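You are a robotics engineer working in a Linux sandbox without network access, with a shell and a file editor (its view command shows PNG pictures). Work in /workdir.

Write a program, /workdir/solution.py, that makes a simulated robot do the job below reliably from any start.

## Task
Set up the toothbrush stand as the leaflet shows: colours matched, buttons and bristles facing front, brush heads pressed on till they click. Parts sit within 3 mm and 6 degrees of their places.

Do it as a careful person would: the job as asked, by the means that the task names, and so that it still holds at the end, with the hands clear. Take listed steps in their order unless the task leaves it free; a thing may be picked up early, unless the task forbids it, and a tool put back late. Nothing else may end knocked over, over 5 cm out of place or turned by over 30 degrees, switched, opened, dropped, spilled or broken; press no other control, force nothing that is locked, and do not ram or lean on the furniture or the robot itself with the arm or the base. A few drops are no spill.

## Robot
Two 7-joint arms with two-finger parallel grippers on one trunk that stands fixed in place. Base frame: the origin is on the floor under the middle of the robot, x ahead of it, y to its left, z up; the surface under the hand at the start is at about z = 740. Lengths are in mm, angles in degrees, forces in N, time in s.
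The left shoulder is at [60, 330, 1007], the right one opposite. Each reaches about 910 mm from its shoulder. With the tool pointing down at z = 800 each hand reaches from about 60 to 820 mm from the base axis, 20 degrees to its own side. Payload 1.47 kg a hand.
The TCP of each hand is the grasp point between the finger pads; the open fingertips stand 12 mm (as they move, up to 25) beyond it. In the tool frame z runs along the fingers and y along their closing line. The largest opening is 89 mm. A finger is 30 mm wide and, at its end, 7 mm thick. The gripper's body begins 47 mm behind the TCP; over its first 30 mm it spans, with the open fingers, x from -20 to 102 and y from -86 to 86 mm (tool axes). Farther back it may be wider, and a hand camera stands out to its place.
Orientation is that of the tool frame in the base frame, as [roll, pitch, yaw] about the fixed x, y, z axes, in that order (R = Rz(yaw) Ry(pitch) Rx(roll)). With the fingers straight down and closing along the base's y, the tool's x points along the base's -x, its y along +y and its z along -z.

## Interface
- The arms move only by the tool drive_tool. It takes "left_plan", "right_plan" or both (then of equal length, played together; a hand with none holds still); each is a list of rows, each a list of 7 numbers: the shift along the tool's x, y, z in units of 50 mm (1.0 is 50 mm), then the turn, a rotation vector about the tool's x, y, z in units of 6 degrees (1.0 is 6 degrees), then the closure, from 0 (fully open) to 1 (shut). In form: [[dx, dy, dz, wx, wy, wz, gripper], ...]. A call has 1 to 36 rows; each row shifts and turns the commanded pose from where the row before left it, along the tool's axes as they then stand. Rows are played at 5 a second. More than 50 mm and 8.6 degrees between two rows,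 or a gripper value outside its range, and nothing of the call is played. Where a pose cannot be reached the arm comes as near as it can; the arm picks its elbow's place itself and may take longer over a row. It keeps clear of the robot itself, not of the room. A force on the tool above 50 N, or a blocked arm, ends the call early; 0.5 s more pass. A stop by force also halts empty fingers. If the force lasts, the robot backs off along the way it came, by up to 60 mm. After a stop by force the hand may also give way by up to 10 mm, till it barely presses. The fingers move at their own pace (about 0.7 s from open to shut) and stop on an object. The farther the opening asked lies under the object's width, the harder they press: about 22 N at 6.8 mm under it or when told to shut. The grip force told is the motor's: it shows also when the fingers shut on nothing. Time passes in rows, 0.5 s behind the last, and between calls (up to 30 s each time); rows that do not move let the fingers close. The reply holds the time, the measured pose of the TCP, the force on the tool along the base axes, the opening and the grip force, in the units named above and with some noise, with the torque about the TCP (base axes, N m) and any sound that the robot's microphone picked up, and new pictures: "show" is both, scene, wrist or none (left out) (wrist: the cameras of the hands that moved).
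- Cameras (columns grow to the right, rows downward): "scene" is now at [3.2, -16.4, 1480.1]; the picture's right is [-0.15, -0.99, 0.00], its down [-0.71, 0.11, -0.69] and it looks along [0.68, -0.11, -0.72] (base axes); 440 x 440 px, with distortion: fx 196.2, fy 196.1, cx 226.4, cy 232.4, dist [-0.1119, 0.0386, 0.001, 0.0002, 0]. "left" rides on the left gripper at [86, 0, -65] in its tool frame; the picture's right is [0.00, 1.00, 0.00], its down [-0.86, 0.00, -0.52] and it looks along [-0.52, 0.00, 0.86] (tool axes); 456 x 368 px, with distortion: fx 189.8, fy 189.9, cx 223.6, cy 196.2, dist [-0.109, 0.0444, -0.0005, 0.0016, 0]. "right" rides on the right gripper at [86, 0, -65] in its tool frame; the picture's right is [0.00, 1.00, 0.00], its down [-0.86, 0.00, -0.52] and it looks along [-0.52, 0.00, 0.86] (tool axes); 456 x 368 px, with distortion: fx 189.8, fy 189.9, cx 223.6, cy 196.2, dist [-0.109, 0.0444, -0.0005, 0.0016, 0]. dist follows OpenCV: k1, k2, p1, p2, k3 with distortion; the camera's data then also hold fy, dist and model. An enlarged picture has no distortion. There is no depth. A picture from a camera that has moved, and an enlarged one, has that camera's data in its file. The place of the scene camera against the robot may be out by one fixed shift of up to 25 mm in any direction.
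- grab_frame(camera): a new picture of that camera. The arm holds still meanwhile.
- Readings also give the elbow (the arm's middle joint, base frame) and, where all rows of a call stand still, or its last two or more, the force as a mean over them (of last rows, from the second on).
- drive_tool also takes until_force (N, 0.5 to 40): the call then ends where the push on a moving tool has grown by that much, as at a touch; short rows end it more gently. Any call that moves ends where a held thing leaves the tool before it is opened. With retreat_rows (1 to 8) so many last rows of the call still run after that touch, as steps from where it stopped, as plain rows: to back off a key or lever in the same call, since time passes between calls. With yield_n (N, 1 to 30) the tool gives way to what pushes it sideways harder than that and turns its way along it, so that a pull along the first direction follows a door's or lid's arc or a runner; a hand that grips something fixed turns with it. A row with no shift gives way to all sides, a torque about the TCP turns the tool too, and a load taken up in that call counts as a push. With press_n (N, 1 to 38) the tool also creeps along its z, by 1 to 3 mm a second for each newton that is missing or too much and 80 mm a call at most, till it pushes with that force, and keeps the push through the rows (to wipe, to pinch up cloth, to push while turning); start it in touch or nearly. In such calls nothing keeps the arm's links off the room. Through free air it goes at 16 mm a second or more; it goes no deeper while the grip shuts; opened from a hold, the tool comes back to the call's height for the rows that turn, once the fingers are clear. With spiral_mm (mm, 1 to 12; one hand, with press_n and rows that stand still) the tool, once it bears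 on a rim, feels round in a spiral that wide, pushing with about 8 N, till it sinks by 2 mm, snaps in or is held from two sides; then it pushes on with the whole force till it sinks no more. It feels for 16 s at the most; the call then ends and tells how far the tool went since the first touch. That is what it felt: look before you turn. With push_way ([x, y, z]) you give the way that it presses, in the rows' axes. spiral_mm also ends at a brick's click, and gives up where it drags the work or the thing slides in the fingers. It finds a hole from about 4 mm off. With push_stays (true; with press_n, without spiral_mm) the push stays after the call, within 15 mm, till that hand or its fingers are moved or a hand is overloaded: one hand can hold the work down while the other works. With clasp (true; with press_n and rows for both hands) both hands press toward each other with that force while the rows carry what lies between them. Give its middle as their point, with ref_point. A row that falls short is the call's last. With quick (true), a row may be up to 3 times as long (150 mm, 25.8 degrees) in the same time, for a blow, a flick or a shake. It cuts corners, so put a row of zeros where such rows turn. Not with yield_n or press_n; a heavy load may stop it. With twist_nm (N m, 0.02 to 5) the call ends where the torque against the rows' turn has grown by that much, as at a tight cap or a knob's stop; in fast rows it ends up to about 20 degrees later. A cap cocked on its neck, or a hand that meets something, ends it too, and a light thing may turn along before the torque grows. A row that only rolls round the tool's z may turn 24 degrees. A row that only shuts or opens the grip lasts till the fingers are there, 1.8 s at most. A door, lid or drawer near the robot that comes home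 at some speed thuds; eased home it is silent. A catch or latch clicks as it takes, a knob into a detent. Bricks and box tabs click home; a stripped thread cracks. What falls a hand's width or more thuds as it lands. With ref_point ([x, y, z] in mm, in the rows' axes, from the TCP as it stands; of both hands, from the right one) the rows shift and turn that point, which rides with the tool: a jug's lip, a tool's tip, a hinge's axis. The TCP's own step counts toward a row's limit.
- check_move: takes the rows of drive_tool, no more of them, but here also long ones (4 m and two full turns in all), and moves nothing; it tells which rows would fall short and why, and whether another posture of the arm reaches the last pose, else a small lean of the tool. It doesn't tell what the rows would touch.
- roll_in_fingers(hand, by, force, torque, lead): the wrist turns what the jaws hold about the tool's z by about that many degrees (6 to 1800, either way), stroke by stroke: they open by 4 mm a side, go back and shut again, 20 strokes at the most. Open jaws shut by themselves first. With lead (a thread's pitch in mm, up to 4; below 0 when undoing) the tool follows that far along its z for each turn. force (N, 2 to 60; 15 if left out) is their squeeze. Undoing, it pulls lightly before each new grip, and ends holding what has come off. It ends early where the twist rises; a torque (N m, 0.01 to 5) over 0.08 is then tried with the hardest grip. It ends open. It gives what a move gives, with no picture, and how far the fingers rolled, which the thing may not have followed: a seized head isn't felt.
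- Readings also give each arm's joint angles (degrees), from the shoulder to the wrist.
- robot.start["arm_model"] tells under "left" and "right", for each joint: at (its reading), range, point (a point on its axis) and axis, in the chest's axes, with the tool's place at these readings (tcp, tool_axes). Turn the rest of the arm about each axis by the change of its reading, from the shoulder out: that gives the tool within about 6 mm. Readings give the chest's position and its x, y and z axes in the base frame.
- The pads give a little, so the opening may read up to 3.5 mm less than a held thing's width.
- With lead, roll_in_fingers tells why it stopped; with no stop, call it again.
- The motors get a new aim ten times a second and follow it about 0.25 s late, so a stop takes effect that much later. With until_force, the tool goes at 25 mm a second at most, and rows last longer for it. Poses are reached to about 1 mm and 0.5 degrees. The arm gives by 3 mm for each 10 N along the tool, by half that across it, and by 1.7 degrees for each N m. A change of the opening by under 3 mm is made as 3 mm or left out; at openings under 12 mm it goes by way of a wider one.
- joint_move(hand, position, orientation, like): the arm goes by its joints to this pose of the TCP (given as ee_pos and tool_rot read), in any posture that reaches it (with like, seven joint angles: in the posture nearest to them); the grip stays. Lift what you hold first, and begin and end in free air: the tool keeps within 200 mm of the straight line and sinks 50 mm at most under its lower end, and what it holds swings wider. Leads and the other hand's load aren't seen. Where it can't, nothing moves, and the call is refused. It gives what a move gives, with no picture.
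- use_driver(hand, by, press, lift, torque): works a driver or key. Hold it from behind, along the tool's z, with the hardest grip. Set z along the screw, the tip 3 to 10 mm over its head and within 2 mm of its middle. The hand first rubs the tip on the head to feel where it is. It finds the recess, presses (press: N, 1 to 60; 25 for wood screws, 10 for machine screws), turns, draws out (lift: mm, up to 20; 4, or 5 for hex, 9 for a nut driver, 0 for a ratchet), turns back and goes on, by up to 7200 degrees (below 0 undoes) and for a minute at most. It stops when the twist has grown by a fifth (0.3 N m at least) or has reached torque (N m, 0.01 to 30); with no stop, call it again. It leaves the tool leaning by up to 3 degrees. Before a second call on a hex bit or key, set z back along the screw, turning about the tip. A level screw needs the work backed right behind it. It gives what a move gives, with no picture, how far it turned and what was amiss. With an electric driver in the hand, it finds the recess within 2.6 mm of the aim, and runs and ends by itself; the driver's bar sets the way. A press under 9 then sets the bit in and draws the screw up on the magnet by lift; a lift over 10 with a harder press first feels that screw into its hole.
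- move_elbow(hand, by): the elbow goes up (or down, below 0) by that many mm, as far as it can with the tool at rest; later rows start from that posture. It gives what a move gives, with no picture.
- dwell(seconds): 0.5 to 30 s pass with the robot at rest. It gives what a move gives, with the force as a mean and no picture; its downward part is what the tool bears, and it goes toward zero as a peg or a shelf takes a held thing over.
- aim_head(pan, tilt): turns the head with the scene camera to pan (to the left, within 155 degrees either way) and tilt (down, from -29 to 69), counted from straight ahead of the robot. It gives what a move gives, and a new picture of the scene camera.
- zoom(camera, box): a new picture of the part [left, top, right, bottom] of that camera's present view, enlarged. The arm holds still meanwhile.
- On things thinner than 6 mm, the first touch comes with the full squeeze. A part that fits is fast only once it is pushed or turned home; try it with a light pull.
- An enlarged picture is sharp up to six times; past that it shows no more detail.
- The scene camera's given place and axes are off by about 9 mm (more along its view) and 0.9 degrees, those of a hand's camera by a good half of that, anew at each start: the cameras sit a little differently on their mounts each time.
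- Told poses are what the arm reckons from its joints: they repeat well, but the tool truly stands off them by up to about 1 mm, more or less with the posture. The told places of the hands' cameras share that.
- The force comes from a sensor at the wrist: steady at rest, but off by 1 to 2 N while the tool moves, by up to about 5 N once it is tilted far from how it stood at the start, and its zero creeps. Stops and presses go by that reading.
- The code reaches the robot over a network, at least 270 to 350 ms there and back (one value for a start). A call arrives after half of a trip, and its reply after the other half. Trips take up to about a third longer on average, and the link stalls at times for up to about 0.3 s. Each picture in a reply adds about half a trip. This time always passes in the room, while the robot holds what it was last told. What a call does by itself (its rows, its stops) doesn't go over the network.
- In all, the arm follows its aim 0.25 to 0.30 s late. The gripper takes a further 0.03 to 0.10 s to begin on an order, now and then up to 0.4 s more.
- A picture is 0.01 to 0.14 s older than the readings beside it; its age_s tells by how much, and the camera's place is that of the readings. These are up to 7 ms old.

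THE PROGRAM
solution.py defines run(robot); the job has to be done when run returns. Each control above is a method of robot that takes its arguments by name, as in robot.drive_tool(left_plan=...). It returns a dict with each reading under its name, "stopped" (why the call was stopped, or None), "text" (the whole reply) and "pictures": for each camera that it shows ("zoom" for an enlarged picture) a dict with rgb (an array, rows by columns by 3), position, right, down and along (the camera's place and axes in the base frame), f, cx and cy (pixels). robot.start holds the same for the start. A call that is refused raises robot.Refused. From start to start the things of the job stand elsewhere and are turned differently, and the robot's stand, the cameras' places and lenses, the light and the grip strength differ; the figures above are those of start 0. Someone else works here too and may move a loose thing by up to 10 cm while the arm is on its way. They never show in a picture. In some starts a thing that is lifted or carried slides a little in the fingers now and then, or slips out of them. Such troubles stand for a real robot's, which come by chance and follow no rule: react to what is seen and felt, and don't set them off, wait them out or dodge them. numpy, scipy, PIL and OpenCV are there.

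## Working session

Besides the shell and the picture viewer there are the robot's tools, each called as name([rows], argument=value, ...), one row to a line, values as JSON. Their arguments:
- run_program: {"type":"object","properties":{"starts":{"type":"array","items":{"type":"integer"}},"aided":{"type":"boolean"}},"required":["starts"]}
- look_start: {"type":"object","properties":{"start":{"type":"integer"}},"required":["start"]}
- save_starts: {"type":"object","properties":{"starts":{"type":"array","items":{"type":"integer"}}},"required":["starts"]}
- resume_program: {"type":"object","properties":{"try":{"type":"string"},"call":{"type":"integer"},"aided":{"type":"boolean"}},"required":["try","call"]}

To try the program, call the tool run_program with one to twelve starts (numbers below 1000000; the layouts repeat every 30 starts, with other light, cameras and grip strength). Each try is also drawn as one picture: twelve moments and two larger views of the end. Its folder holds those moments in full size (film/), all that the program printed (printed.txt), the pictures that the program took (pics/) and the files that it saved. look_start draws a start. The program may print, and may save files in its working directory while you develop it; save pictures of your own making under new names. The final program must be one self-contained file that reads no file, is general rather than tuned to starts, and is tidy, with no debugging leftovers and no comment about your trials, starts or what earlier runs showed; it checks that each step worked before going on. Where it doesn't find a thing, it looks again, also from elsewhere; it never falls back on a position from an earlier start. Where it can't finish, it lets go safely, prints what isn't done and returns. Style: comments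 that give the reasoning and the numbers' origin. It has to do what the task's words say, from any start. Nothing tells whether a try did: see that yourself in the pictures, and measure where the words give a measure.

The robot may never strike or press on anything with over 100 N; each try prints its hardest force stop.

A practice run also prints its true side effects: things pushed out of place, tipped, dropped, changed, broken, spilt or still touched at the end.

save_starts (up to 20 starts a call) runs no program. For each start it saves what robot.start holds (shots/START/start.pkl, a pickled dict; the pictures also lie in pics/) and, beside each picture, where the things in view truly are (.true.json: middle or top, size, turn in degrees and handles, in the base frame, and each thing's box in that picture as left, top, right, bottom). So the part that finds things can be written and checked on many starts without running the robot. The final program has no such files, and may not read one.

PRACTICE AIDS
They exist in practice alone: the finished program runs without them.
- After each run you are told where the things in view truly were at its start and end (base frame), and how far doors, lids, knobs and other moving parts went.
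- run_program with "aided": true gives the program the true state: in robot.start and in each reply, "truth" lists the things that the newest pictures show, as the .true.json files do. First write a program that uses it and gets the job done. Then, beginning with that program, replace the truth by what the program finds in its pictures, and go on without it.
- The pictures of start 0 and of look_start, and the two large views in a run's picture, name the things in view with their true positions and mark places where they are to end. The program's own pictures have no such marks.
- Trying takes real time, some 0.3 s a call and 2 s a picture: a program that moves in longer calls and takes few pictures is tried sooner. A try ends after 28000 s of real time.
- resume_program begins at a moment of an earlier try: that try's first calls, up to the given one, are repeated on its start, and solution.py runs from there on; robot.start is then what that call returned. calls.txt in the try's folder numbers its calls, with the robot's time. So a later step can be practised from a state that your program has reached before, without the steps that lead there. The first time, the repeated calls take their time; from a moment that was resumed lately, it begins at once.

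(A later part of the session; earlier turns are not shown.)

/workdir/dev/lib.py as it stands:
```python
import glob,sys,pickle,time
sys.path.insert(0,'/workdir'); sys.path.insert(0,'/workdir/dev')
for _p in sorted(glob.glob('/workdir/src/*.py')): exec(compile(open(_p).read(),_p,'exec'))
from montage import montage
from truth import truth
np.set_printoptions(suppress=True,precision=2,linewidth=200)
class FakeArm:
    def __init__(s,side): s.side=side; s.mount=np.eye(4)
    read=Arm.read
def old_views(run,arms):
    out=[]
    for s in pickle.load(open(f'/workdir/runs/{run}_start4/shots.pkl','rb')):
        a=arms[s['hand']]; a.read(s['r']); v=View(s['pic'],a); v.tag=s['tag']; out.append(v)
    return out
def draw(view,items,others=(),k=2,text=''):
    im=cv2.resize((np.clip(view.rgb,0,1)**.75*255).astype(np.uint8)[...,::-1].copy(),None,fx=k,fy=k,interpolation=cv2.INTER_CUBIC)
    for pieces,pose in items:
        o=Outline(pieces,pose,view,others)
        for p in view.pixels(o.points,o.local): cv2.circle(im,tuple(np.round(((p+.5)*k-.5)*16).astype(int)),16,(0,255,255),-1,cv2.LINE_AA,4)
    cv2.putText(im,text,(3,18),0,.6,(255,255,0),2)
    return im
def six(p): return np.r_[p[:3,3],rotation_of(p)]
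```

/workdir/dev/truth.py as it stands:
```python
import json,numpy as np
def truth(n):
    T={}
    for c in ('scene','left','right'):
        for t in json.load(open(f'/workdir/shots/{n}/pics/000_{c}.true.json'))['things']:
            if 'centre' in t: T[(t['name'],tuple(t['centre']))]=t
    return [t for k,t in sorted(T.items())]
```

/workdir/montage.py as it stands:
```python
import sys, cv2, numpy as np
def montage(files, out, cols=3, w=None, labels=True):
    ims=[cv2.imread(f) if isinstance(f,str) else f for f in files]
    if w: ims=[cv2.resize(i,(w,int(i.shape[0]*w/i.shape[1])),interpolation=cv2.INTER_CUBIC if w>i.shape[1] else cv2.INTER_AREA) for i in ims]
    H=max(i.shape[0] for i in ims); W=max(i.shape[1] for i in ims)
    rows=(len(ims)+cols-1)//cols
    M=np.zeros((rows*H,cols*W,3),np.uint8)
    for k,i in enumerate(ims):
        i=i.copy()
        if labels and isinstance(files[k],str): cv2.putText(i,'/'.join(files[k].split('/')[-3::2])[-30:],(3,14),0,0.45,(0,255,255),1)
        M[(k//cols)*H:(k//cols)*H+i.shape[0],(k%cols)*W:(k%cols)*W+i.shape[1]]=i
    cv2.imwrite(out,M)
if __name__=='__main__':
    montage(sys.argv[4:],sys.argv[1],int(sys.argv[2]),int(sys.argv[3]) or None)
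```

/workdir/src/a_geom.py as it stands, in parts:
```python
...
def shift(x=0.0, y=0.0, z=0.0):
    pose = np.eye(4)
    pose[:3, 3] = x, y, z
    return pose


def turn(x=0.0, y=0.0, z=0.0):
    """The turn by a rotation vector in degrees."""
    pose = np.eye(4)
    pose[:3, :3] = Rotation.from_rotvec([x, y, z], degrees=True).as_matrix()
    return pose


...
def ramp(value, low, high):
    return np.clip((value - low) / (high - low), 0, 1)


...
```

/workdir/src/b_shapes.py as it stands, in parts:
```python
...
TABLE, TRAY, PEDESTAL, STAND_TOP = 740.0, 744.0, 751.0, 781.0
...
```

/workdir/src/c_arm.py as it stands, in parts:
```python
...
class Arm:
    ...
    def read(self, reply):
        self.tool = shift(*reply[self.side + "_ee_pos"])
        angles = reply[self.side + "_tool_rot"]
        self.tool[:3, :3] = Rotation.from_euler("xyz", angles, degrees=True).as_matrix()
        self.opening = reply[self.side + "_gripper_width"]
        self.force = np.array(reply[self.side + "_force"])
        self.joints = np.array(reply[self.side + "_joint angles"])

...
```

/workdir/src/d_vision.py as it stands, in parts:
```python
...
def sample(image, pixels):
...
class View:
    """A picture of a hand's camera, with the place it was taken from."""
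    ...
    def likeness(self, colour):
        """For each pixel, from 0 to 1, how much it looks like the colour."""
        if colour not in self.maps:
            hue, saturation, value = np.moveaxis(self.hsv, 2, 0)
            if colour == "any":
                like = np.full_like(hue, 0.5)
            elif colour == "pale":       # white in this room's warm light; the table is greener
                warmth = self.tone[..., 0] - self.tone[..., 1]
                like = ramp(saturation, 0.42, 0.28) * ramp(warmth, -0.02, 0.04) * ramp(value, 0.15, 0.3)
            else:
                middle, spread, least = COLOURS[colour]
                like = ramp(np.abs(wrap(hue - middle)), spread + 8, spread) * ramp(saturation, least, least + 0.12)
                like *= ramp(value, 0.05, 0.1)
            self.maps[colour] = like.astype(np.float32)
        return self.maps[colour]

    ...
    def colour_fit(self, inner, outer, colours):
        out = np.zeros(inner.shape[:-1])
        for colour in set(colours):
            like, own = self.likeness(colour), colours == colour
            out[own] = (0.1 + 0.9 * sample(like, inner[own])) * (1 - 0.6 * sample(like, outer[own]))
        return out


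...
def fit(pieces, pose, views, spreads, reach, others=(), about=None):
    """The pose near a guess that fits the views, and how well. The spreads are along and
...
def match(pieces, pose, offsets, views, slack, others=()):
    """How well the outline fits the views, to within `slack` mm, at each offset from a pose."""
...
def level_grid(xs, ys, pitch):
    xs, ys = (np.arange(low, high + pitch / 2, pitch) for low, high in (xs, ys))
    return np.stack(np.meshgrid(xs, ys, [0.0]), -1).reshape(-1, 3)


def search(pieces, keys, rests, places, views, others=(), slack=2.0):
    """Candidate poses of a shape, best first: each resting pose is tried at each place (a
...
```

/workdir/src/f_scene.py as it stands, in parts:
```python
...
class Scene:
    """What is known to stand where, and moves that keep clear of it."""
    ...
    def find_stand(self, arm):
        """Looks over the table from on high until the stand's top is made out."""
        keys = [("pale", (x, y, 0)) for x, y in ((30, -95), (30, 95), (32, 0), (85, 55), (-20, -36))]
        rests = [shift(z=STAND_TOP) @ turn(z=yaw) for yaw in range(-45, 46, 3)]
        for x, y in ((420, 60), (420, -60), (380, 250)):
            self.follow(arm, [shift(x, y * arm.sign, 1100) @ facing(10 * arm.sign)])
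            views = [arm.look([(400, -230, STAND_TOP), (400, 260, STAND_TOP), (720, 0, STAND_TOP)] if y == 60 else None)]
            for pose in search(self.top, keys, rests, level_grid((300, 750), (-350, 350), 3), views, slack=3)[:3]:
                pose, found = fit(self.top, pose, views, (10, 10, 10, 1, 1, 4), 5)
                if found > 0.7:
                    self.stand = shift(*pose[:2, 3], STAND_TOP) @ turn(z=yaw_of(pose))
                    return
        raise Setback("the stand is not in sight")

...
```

```bash
cd /workdir; for d in runs/01[0-2]_*; do echo $d; cat $d/printed.txt; done
```

```text
runs/010_start0
[   7.4  -35.1  -21.1  127.3  -12.    86.  -129.4]
[   7.3  -35.   -21.1  127.3  -12.    86.  -129.3]
Traceback (most recent call last):
  File "solution.py", line 998, in run
    sc.find_stand(sc.arms[0]); print('stand',six(sc.stand))
    ~~~~~~~~~~~~~^^^^^^^^^^^^
  File "solution.py", line 948, in find_stand
    raise Setback("the stand is not in sight")
<run_path>.Setback: the stand is not in sight

cpu 8.953279407
runs/010_start10
[   7.4  -34.8  -21.1  127.1  -12.    86.2 -129.2]
[   7.   -34.8  -20.7  127.1  -11.9   86.1 -129.3]
Traceback (most recent call last):
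  File "solution.py", line 998, in run
    sc.find_stand(sc.arms[0]); print('stand',six(sc.stand))
    ~~~~~~~~~~~~~^^^^^^^^^^^^
  File "solution.py", line 948, in find_stand
    raise Setback("the stand is not in sight")
<run_path>.Setback: the stand is not in sight

cpu 14.648837568
runs/010_start3
[   7.2  -35.1  -21.   127.4  -12.1   85.9 -129.2]
[   7.2  -35.1  -21.1  127.4  -11.9   85.9 -129.1]
stand [418.96 112.58 781.     0.     0.     0.31]
right mount [2.   2.25 9.53 0.35 0.12 0.56] stand [425.32 115.69 781.     0.01  -0.01  -0.05] [ 76.2  10.9 -21.2 104.2  -9.9  57.6  60.4]
    [451.9 -36.7 982.8] -15 180 [-0.1  -0.19  0.31 -0.06 -0.05 -0.01] 0.99
    [451.9 153.3 983.1] -15 180 [-0.11 -0.04  0.08  0.   -0.13  0.  ] 1.0
    [484.9 104.4 878.1] -15 180 [ 0.06  0.07 -0.05 -0.   -0.1   0.02] 1.0
    [425.3 112.1 896.8] 180 180 [ 0.03  0.12 -0.1  -0.02  0.12 -0.01] 1.0
    [401.8 112.3 985.5] 180 165 [-0.03 -0.08 -0.    0.01  0.02 -0.02] 1.0
   survey 6 [ 398.  -167.6 1028.7] -20 180 [ 44.3 -15.8 -20.  122.1  -5.4  72.8  46.7]
   survey 7 [ 422.3 -156.2 1028.4] -110 180 [ 44.3 -15.8 -20.  122.1  -5.4  72.8  46.7]
   survey 8 [ 433.5 -180.2 1028.5] 160 180 [ 44.3 -15.8 -20.  122.1  -5.4  72.8  46.7]
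left mount [ 5.61  3.67  5.56  0.19 -0.51  0.39] stand [426.88 115.9  781.01  -0.    -0.01  -0.03] [ 41.8 -21.7  -5.6 139.1 -14.3  51.   44.3]
    [457.7 265.7 981.5] 15 180 [-0.04  0.29  0.2   0.04 -0.16  0.01] 1.0
    [457.1  75.2 980.8] 15 180 [ 0.05 -0.03  0.07 -0.04 -0.15  0.  ] 1.0
    [490.9 124.7 877.3] 15 180 [-0.11 -0.15 -0.19 -0.01 -0.13 -0.01] 1.0
    [431.5 115.  897.5] 180 180 [-0.19 -0.26  0.24  0.02  0.19  0.  ] 0.97
    [406.9 115.8 985.4] 180 165 [0.25 0.15 0.33 0.03 0.06 0.02] 1.0
   survey 14 [ 401.2  393.9 1028.3] 35 180 [ 26.2 -22.4 -32.8 125.1 -12.3  74.3  18.8]
   survey 15 [ 424.   387.5 1028.1] 110 180 [ 26.2 -22.4 -32.8 125.1 -12.3  74.3  18.8]
   survey 16 [ 435.   412.6 1028.7] -160 180 [ 26.2 -22.4 -32.8 125.1 -12.3  74.3  18.8]
cpu 8.332938117
```

```bash
cd /workdir/dev && cat >> lib.py <<'E'
class FakeRobot:
    def __init__(s,n=4): s.start=pickle.load(open(f'/workdir/shots/{n}/start.pkl','rb'))
def load(run,final_mount=True):
    d=pickle.load(open(glob.glob(f'/workdir/runs/{run}/rec.pkl')[0],'rb'))
    sc=Scene(FakeRobot()) if 'Job' not in globals() else Job(FakeRobot())
    arms={a.side:a for a in sc.arms}; V=[]
    for h in arms: arms[h].mount=d['mounts'][h]
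    sc.stand=d['stand']
    for r in d['views']:
        a=arms[r['side']]; a.tool=r['tool']; a.opening=r['opening']
        v=View({**r['pic'],'rgb':cv2.imdecode(r['pic']['rgb'],1)},a); v.n=len(V); V.append(v)
    return sc,V,d
E
python3 - <<'E'
from lib import *
ims=[]
for r in ('010_start0','010_start10'):
    sc,V,d=load(r)
    for v in V[:2]:
        ims.append(draw(v,[],k=1)); ims.append(cv2.cvtColor((v.likeness('pale')*255).astype(np.uint8),cv2.COLOR_GRAY2BGR))
sc,V,d=load('010_start3')
for i in (6,7,14,15):
    v=V[i]; ims.append(draw(v,[],k=1)); ims.append(cv2.cvtColor((v.likeness('pale')*255).astype(np.uint8),cv2.COLOR_GRAY2BGR))
montage(ims,'../tmp/t.png',4,456)
E
```

```text
(no output)
```

View /workdir/tmp/t.png

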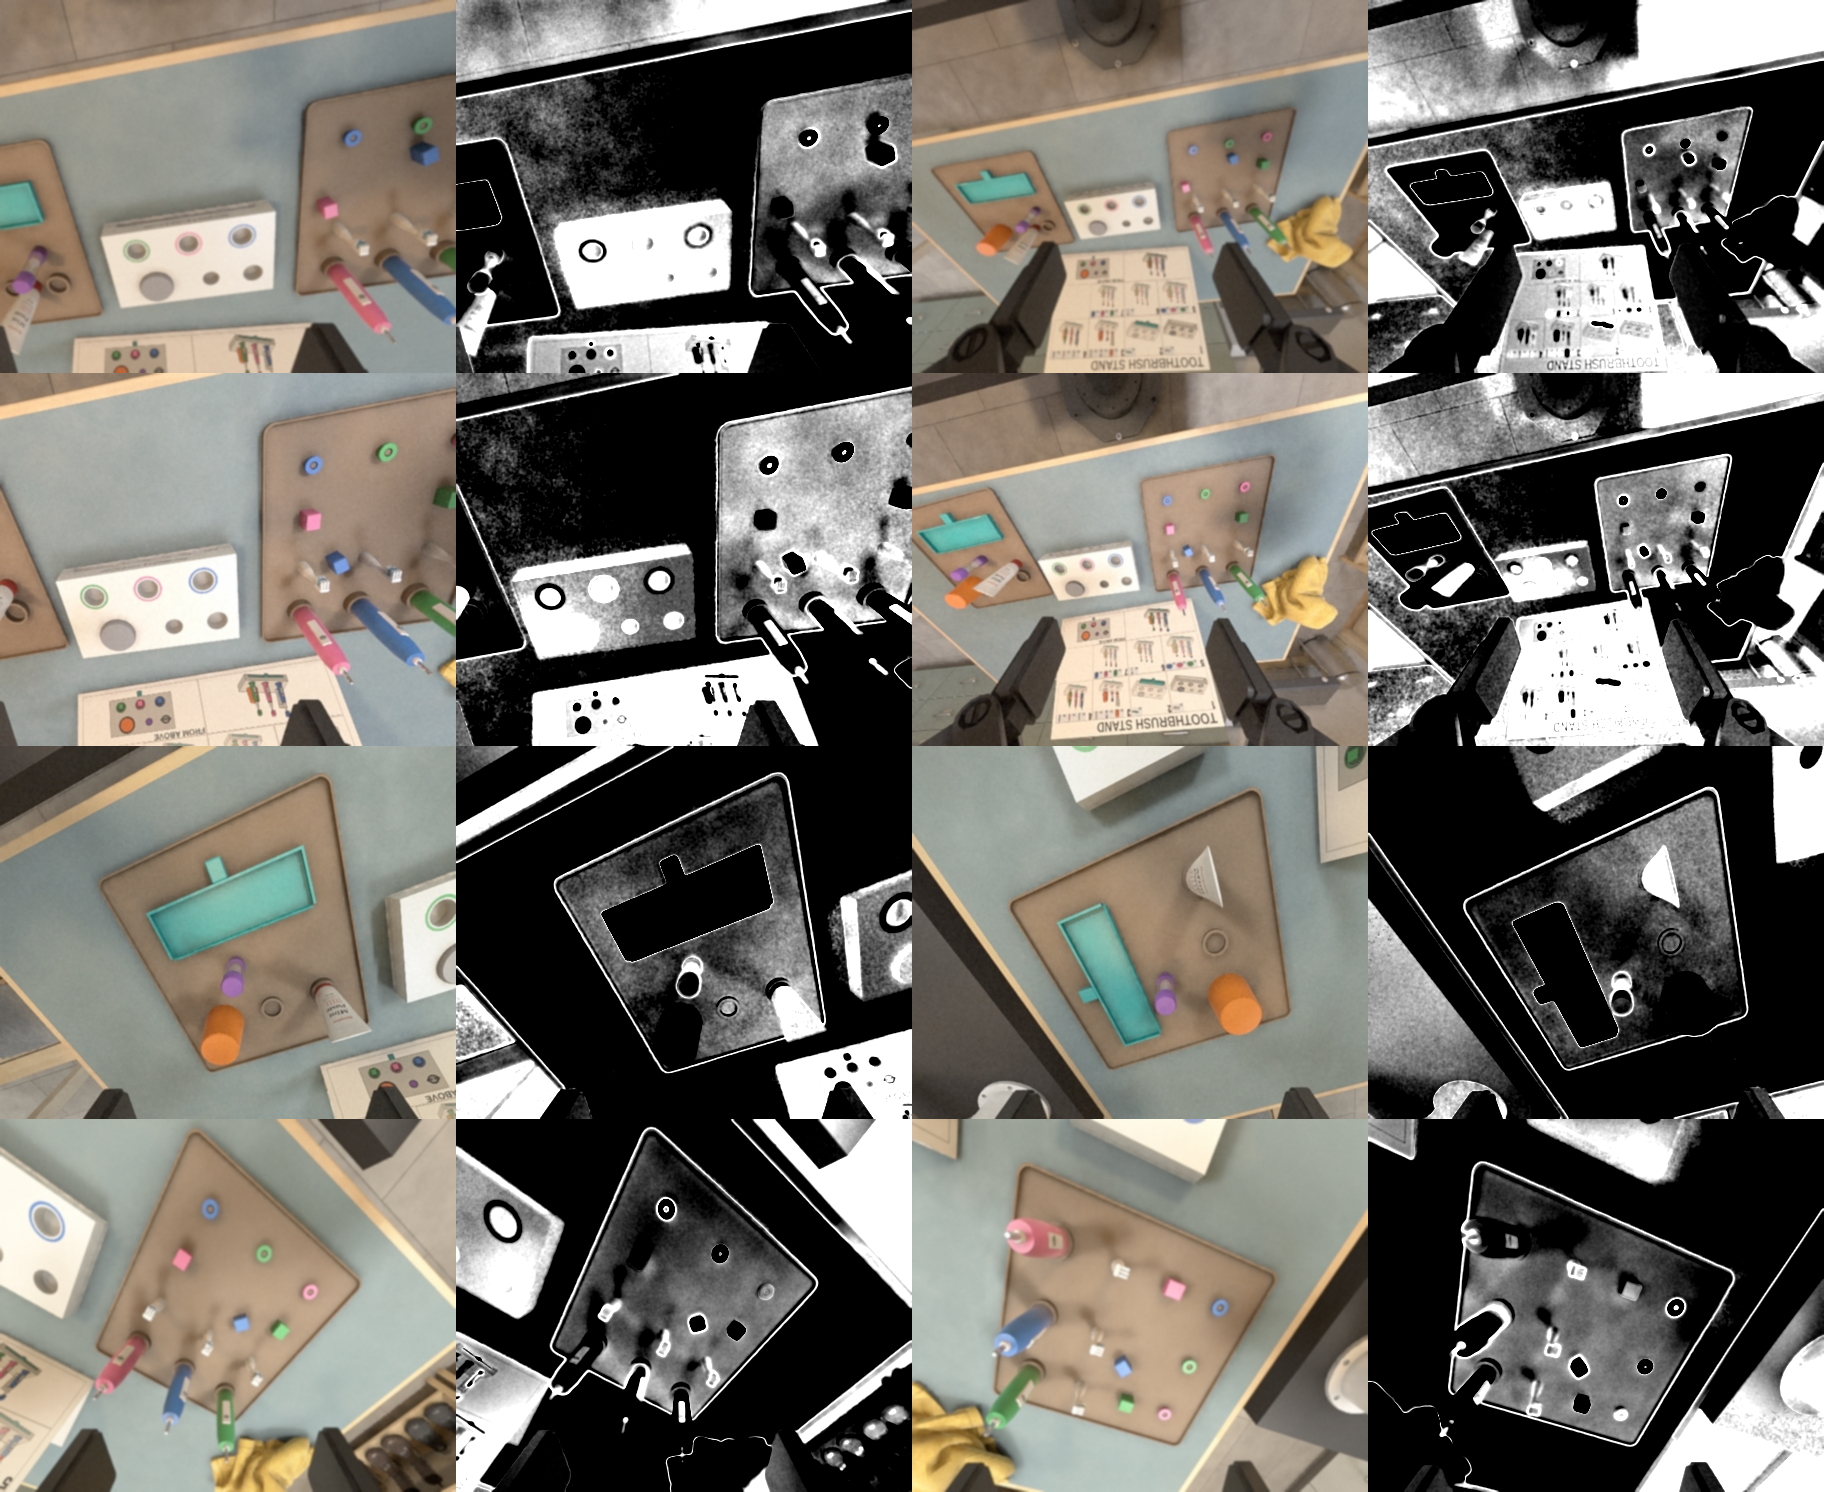

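```bash
cd /workdir && python3 - <<'E'
s=open('/workdir/src/d_vision.py').read()
s=s.replace('''            if colour == "any":
                like = np.full_like(hue, 0.5)
            elif colour == "pale":       # white in this room's warm light; the table is greener
                warmth = self.tone[..., 0] - self.tone[..., 1]
                like = ramp(saturation, 0.42, 0.28) * ramp(warmth, -0.02, 0.04) * ramp(value, 0.15, 0.3)
''','''            if colour == "any":
                like = np.full_like(hue, 0.5)
            elif colour == "pale":       # white plastic, in light or shade
                like = ramp(saturation, 0.5, 0.35) * ramp(value, 0.1, 0.2)
            elif colour == "bright":     # lit white: much more blue light than table or tray
                blue = self.rgb[..., 2]
                like = self.likeness("pale") * ramp(blue / np.median(blue), 1.1, 1.5)
''')
s=s.replace('''            out[own] = (0.1 + 0.9 * sample(like, inner[own])) * (1 - 0.6 * sample(like, outer[own]))
''','''            if colour == "pale":         # the table is pale too, but darker
                same = ramp((sample(self.tone, inner[own]) - sample(self.tone, outer[own]))[..., 2], 0.1, 0)
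            else:
                same = sample(like, outer[own])
            out[own] = (0.1 + 0.9 * sample(like, inner[own])) * (1 - 0.6 * same)
''')
open('/workdir/src/d_vision.py','w').write(s)
s=open('/workdir/src/f_scene.py').read()
s=s.replace('keys = [("pale", (x, y, 0))','keys = [("bright", (x, y, 0))')
open('/workdir/src/f_scene.py','w').write(s)
E
cd dev; python3 - <<'E'
from lib import *
ims=[]
for r in ('010_start0','010_start10','010_start3'):
    sc,V,d=load(r)
    keys = [("bright", (x, y, 0)) for x, y in ((30, -95), (30, 95), (32, 0), (85, 55), (-20, -36))]
    rests = [shift(z=STAND_TOP) @ turn(z=yaw) for yaw in range(-45, 46, 3)]
    for v in V[:2]:
        t=time.time()
        C=search(sc.top, keys, rests, level_grid((300, 750), (-350, 350), 3), [v], slack=3)
        print(r,len(C),time.time()-t)
        for k,pose in enumerate(C[:2]+C[20:21]+C[-1:]):
            P,q=fit(sc.top, pose, [v], (10, 10, 10, 1, 1, 4), 5); print('  ',six(pose),six(P),round(q,2),match(sc.top,pose,np.zeros((1,3)),[v],3))
            if k==0: ims.append(draw(v,[(sc.top,P)]))
montage(ims,'../tmp/t.png',3,600)
E
```

```text
010_start0 79 0.44886064529418945
   [579. -35. 781.   0.   0.   0.] [572.75 -35.83 787.33  -0.21  -0.4   -0.6 ] 0.67 [0.5]
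   [576. -35. 781.   0.   0.  -3.] [572.75 -35.83 787.34  -0.22  -0.4   -0.6 ] 0.67 [0.46]
   [576. -23. 781.   0.   0.  -6.] [572.75 -35.82 787.34  -0.23  -0.4   -0.61] 0.67 [0.25]
   [657. -29. 781.   0.   0.  45.] [657.57 -29.42 785.93  -2.03  -2.03  43.59] 0.14 [0.14]
010_start0 1072 4.504411220550537
   [576. -38. 781.   0.   0.   0.] [570.91 -35.94 787.83  -0.21  -0.62  -0.54] 0.68 [0.49]
   [573. -38. 781.   0.   0.   0.] [571.15 -35.85 787.47  -0.34  -0.69  -0.62] 0.69 [0.47]
   [576.   4. 781.   0.   0.   3.] [564.56  -0.83 798.52   1.28   1.06   0.81] 0.39 [0.32]
   [ 384. -149.  781.    0.    0.   27.] [ 378.3  -146.74  785.33   -0.6    -0.23   30.28] 0.07 [0.06]
010_start10 205 0.8009674549102783
   [528. -86. 781.   0.   0.   0.] [525.89 -84.25 783.99   0.56  -0.15  -0.15] 0.73 [0.52]
   [525. -83. 781.   0.   0.   0.] [525.88 -84.25 783.99   0.56  -0.15  -0.15] 0.73 [0.5]
   [513. -86. 781.   0.   0.   9.] [524.93 -83.85 783.05  -0.54  -0.72   0.36] 0.69 [0.27]
   [744. -50. 781.   0.   0. -45.] [764.83 -46.23 772.5    1.29   0.85 -50.13] 0.24 [0.12]
010_start10 1442 5.691380023956299
   [525. -83. 781.   0.   0.   0.] [525.29 -83.33 781.66  -0.3   -0.52  -0.6 ] 0.71 [0.5]
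   [528. -86. 781.   0.   0.   0.] [525.32 -83.35 781.63  -0.3   -0.53  -0.6 ] 0.71 [0.5]
   [714.  28. 781.   0.   0.   0.] [708.    25.29 787.3   -1.71  -1.57   0.91] 0.44 [0.31]
   [747. 328. 781.   0.   0. -27.] [734.35 327.07 783.51  -0.1   -0.35 -30.96] 0.09 [0.07]
010_start3 334 1.1341278553009033
   [426. 118. 781.   0.   0.   0.] [425.34 115.69 781.85  -0.1   -0.1   -0.11] 0.96 [0.57]
   [423. 115. 781.   0.   0.   0.] [425.34 115.69 781.85  -0.1   -0.1   -0.11] 0.96 [0.56]
   [426. 127. 781.   0.   0.  -6.] [425.34 115.7  781.84  -0.1   -0.11  -0.11] 0.96 [0.28]
   [735. -95. 781.   0.   0.  33.] [741.18 -94.21 774.08   0.02   1.25  25.56] 0.15 [0.1]
010_start3 77 0.4449422359466553
   [423. 115. 781.   0.   0.   0.] [425.21 115.5  781.31  -0.06  -0.06  -0.06] 1.0 [0.62]
   [426. 118. 781.   0.   0.   0.] [425.21 115.5  781.31  -0.06  -0.06  -0.06] 1.0 [0.6]
   [408. 112. 781.   0.   0.  12.] [412.17 112.59 788.82  -2.34   8.66   8.93] 0.29 [0.26]
   [423.  64. 781.   0.   0.  33.] [424.58  77.67 763.24  -0.2    0.95  34.31] 0.09 [0.12]
```

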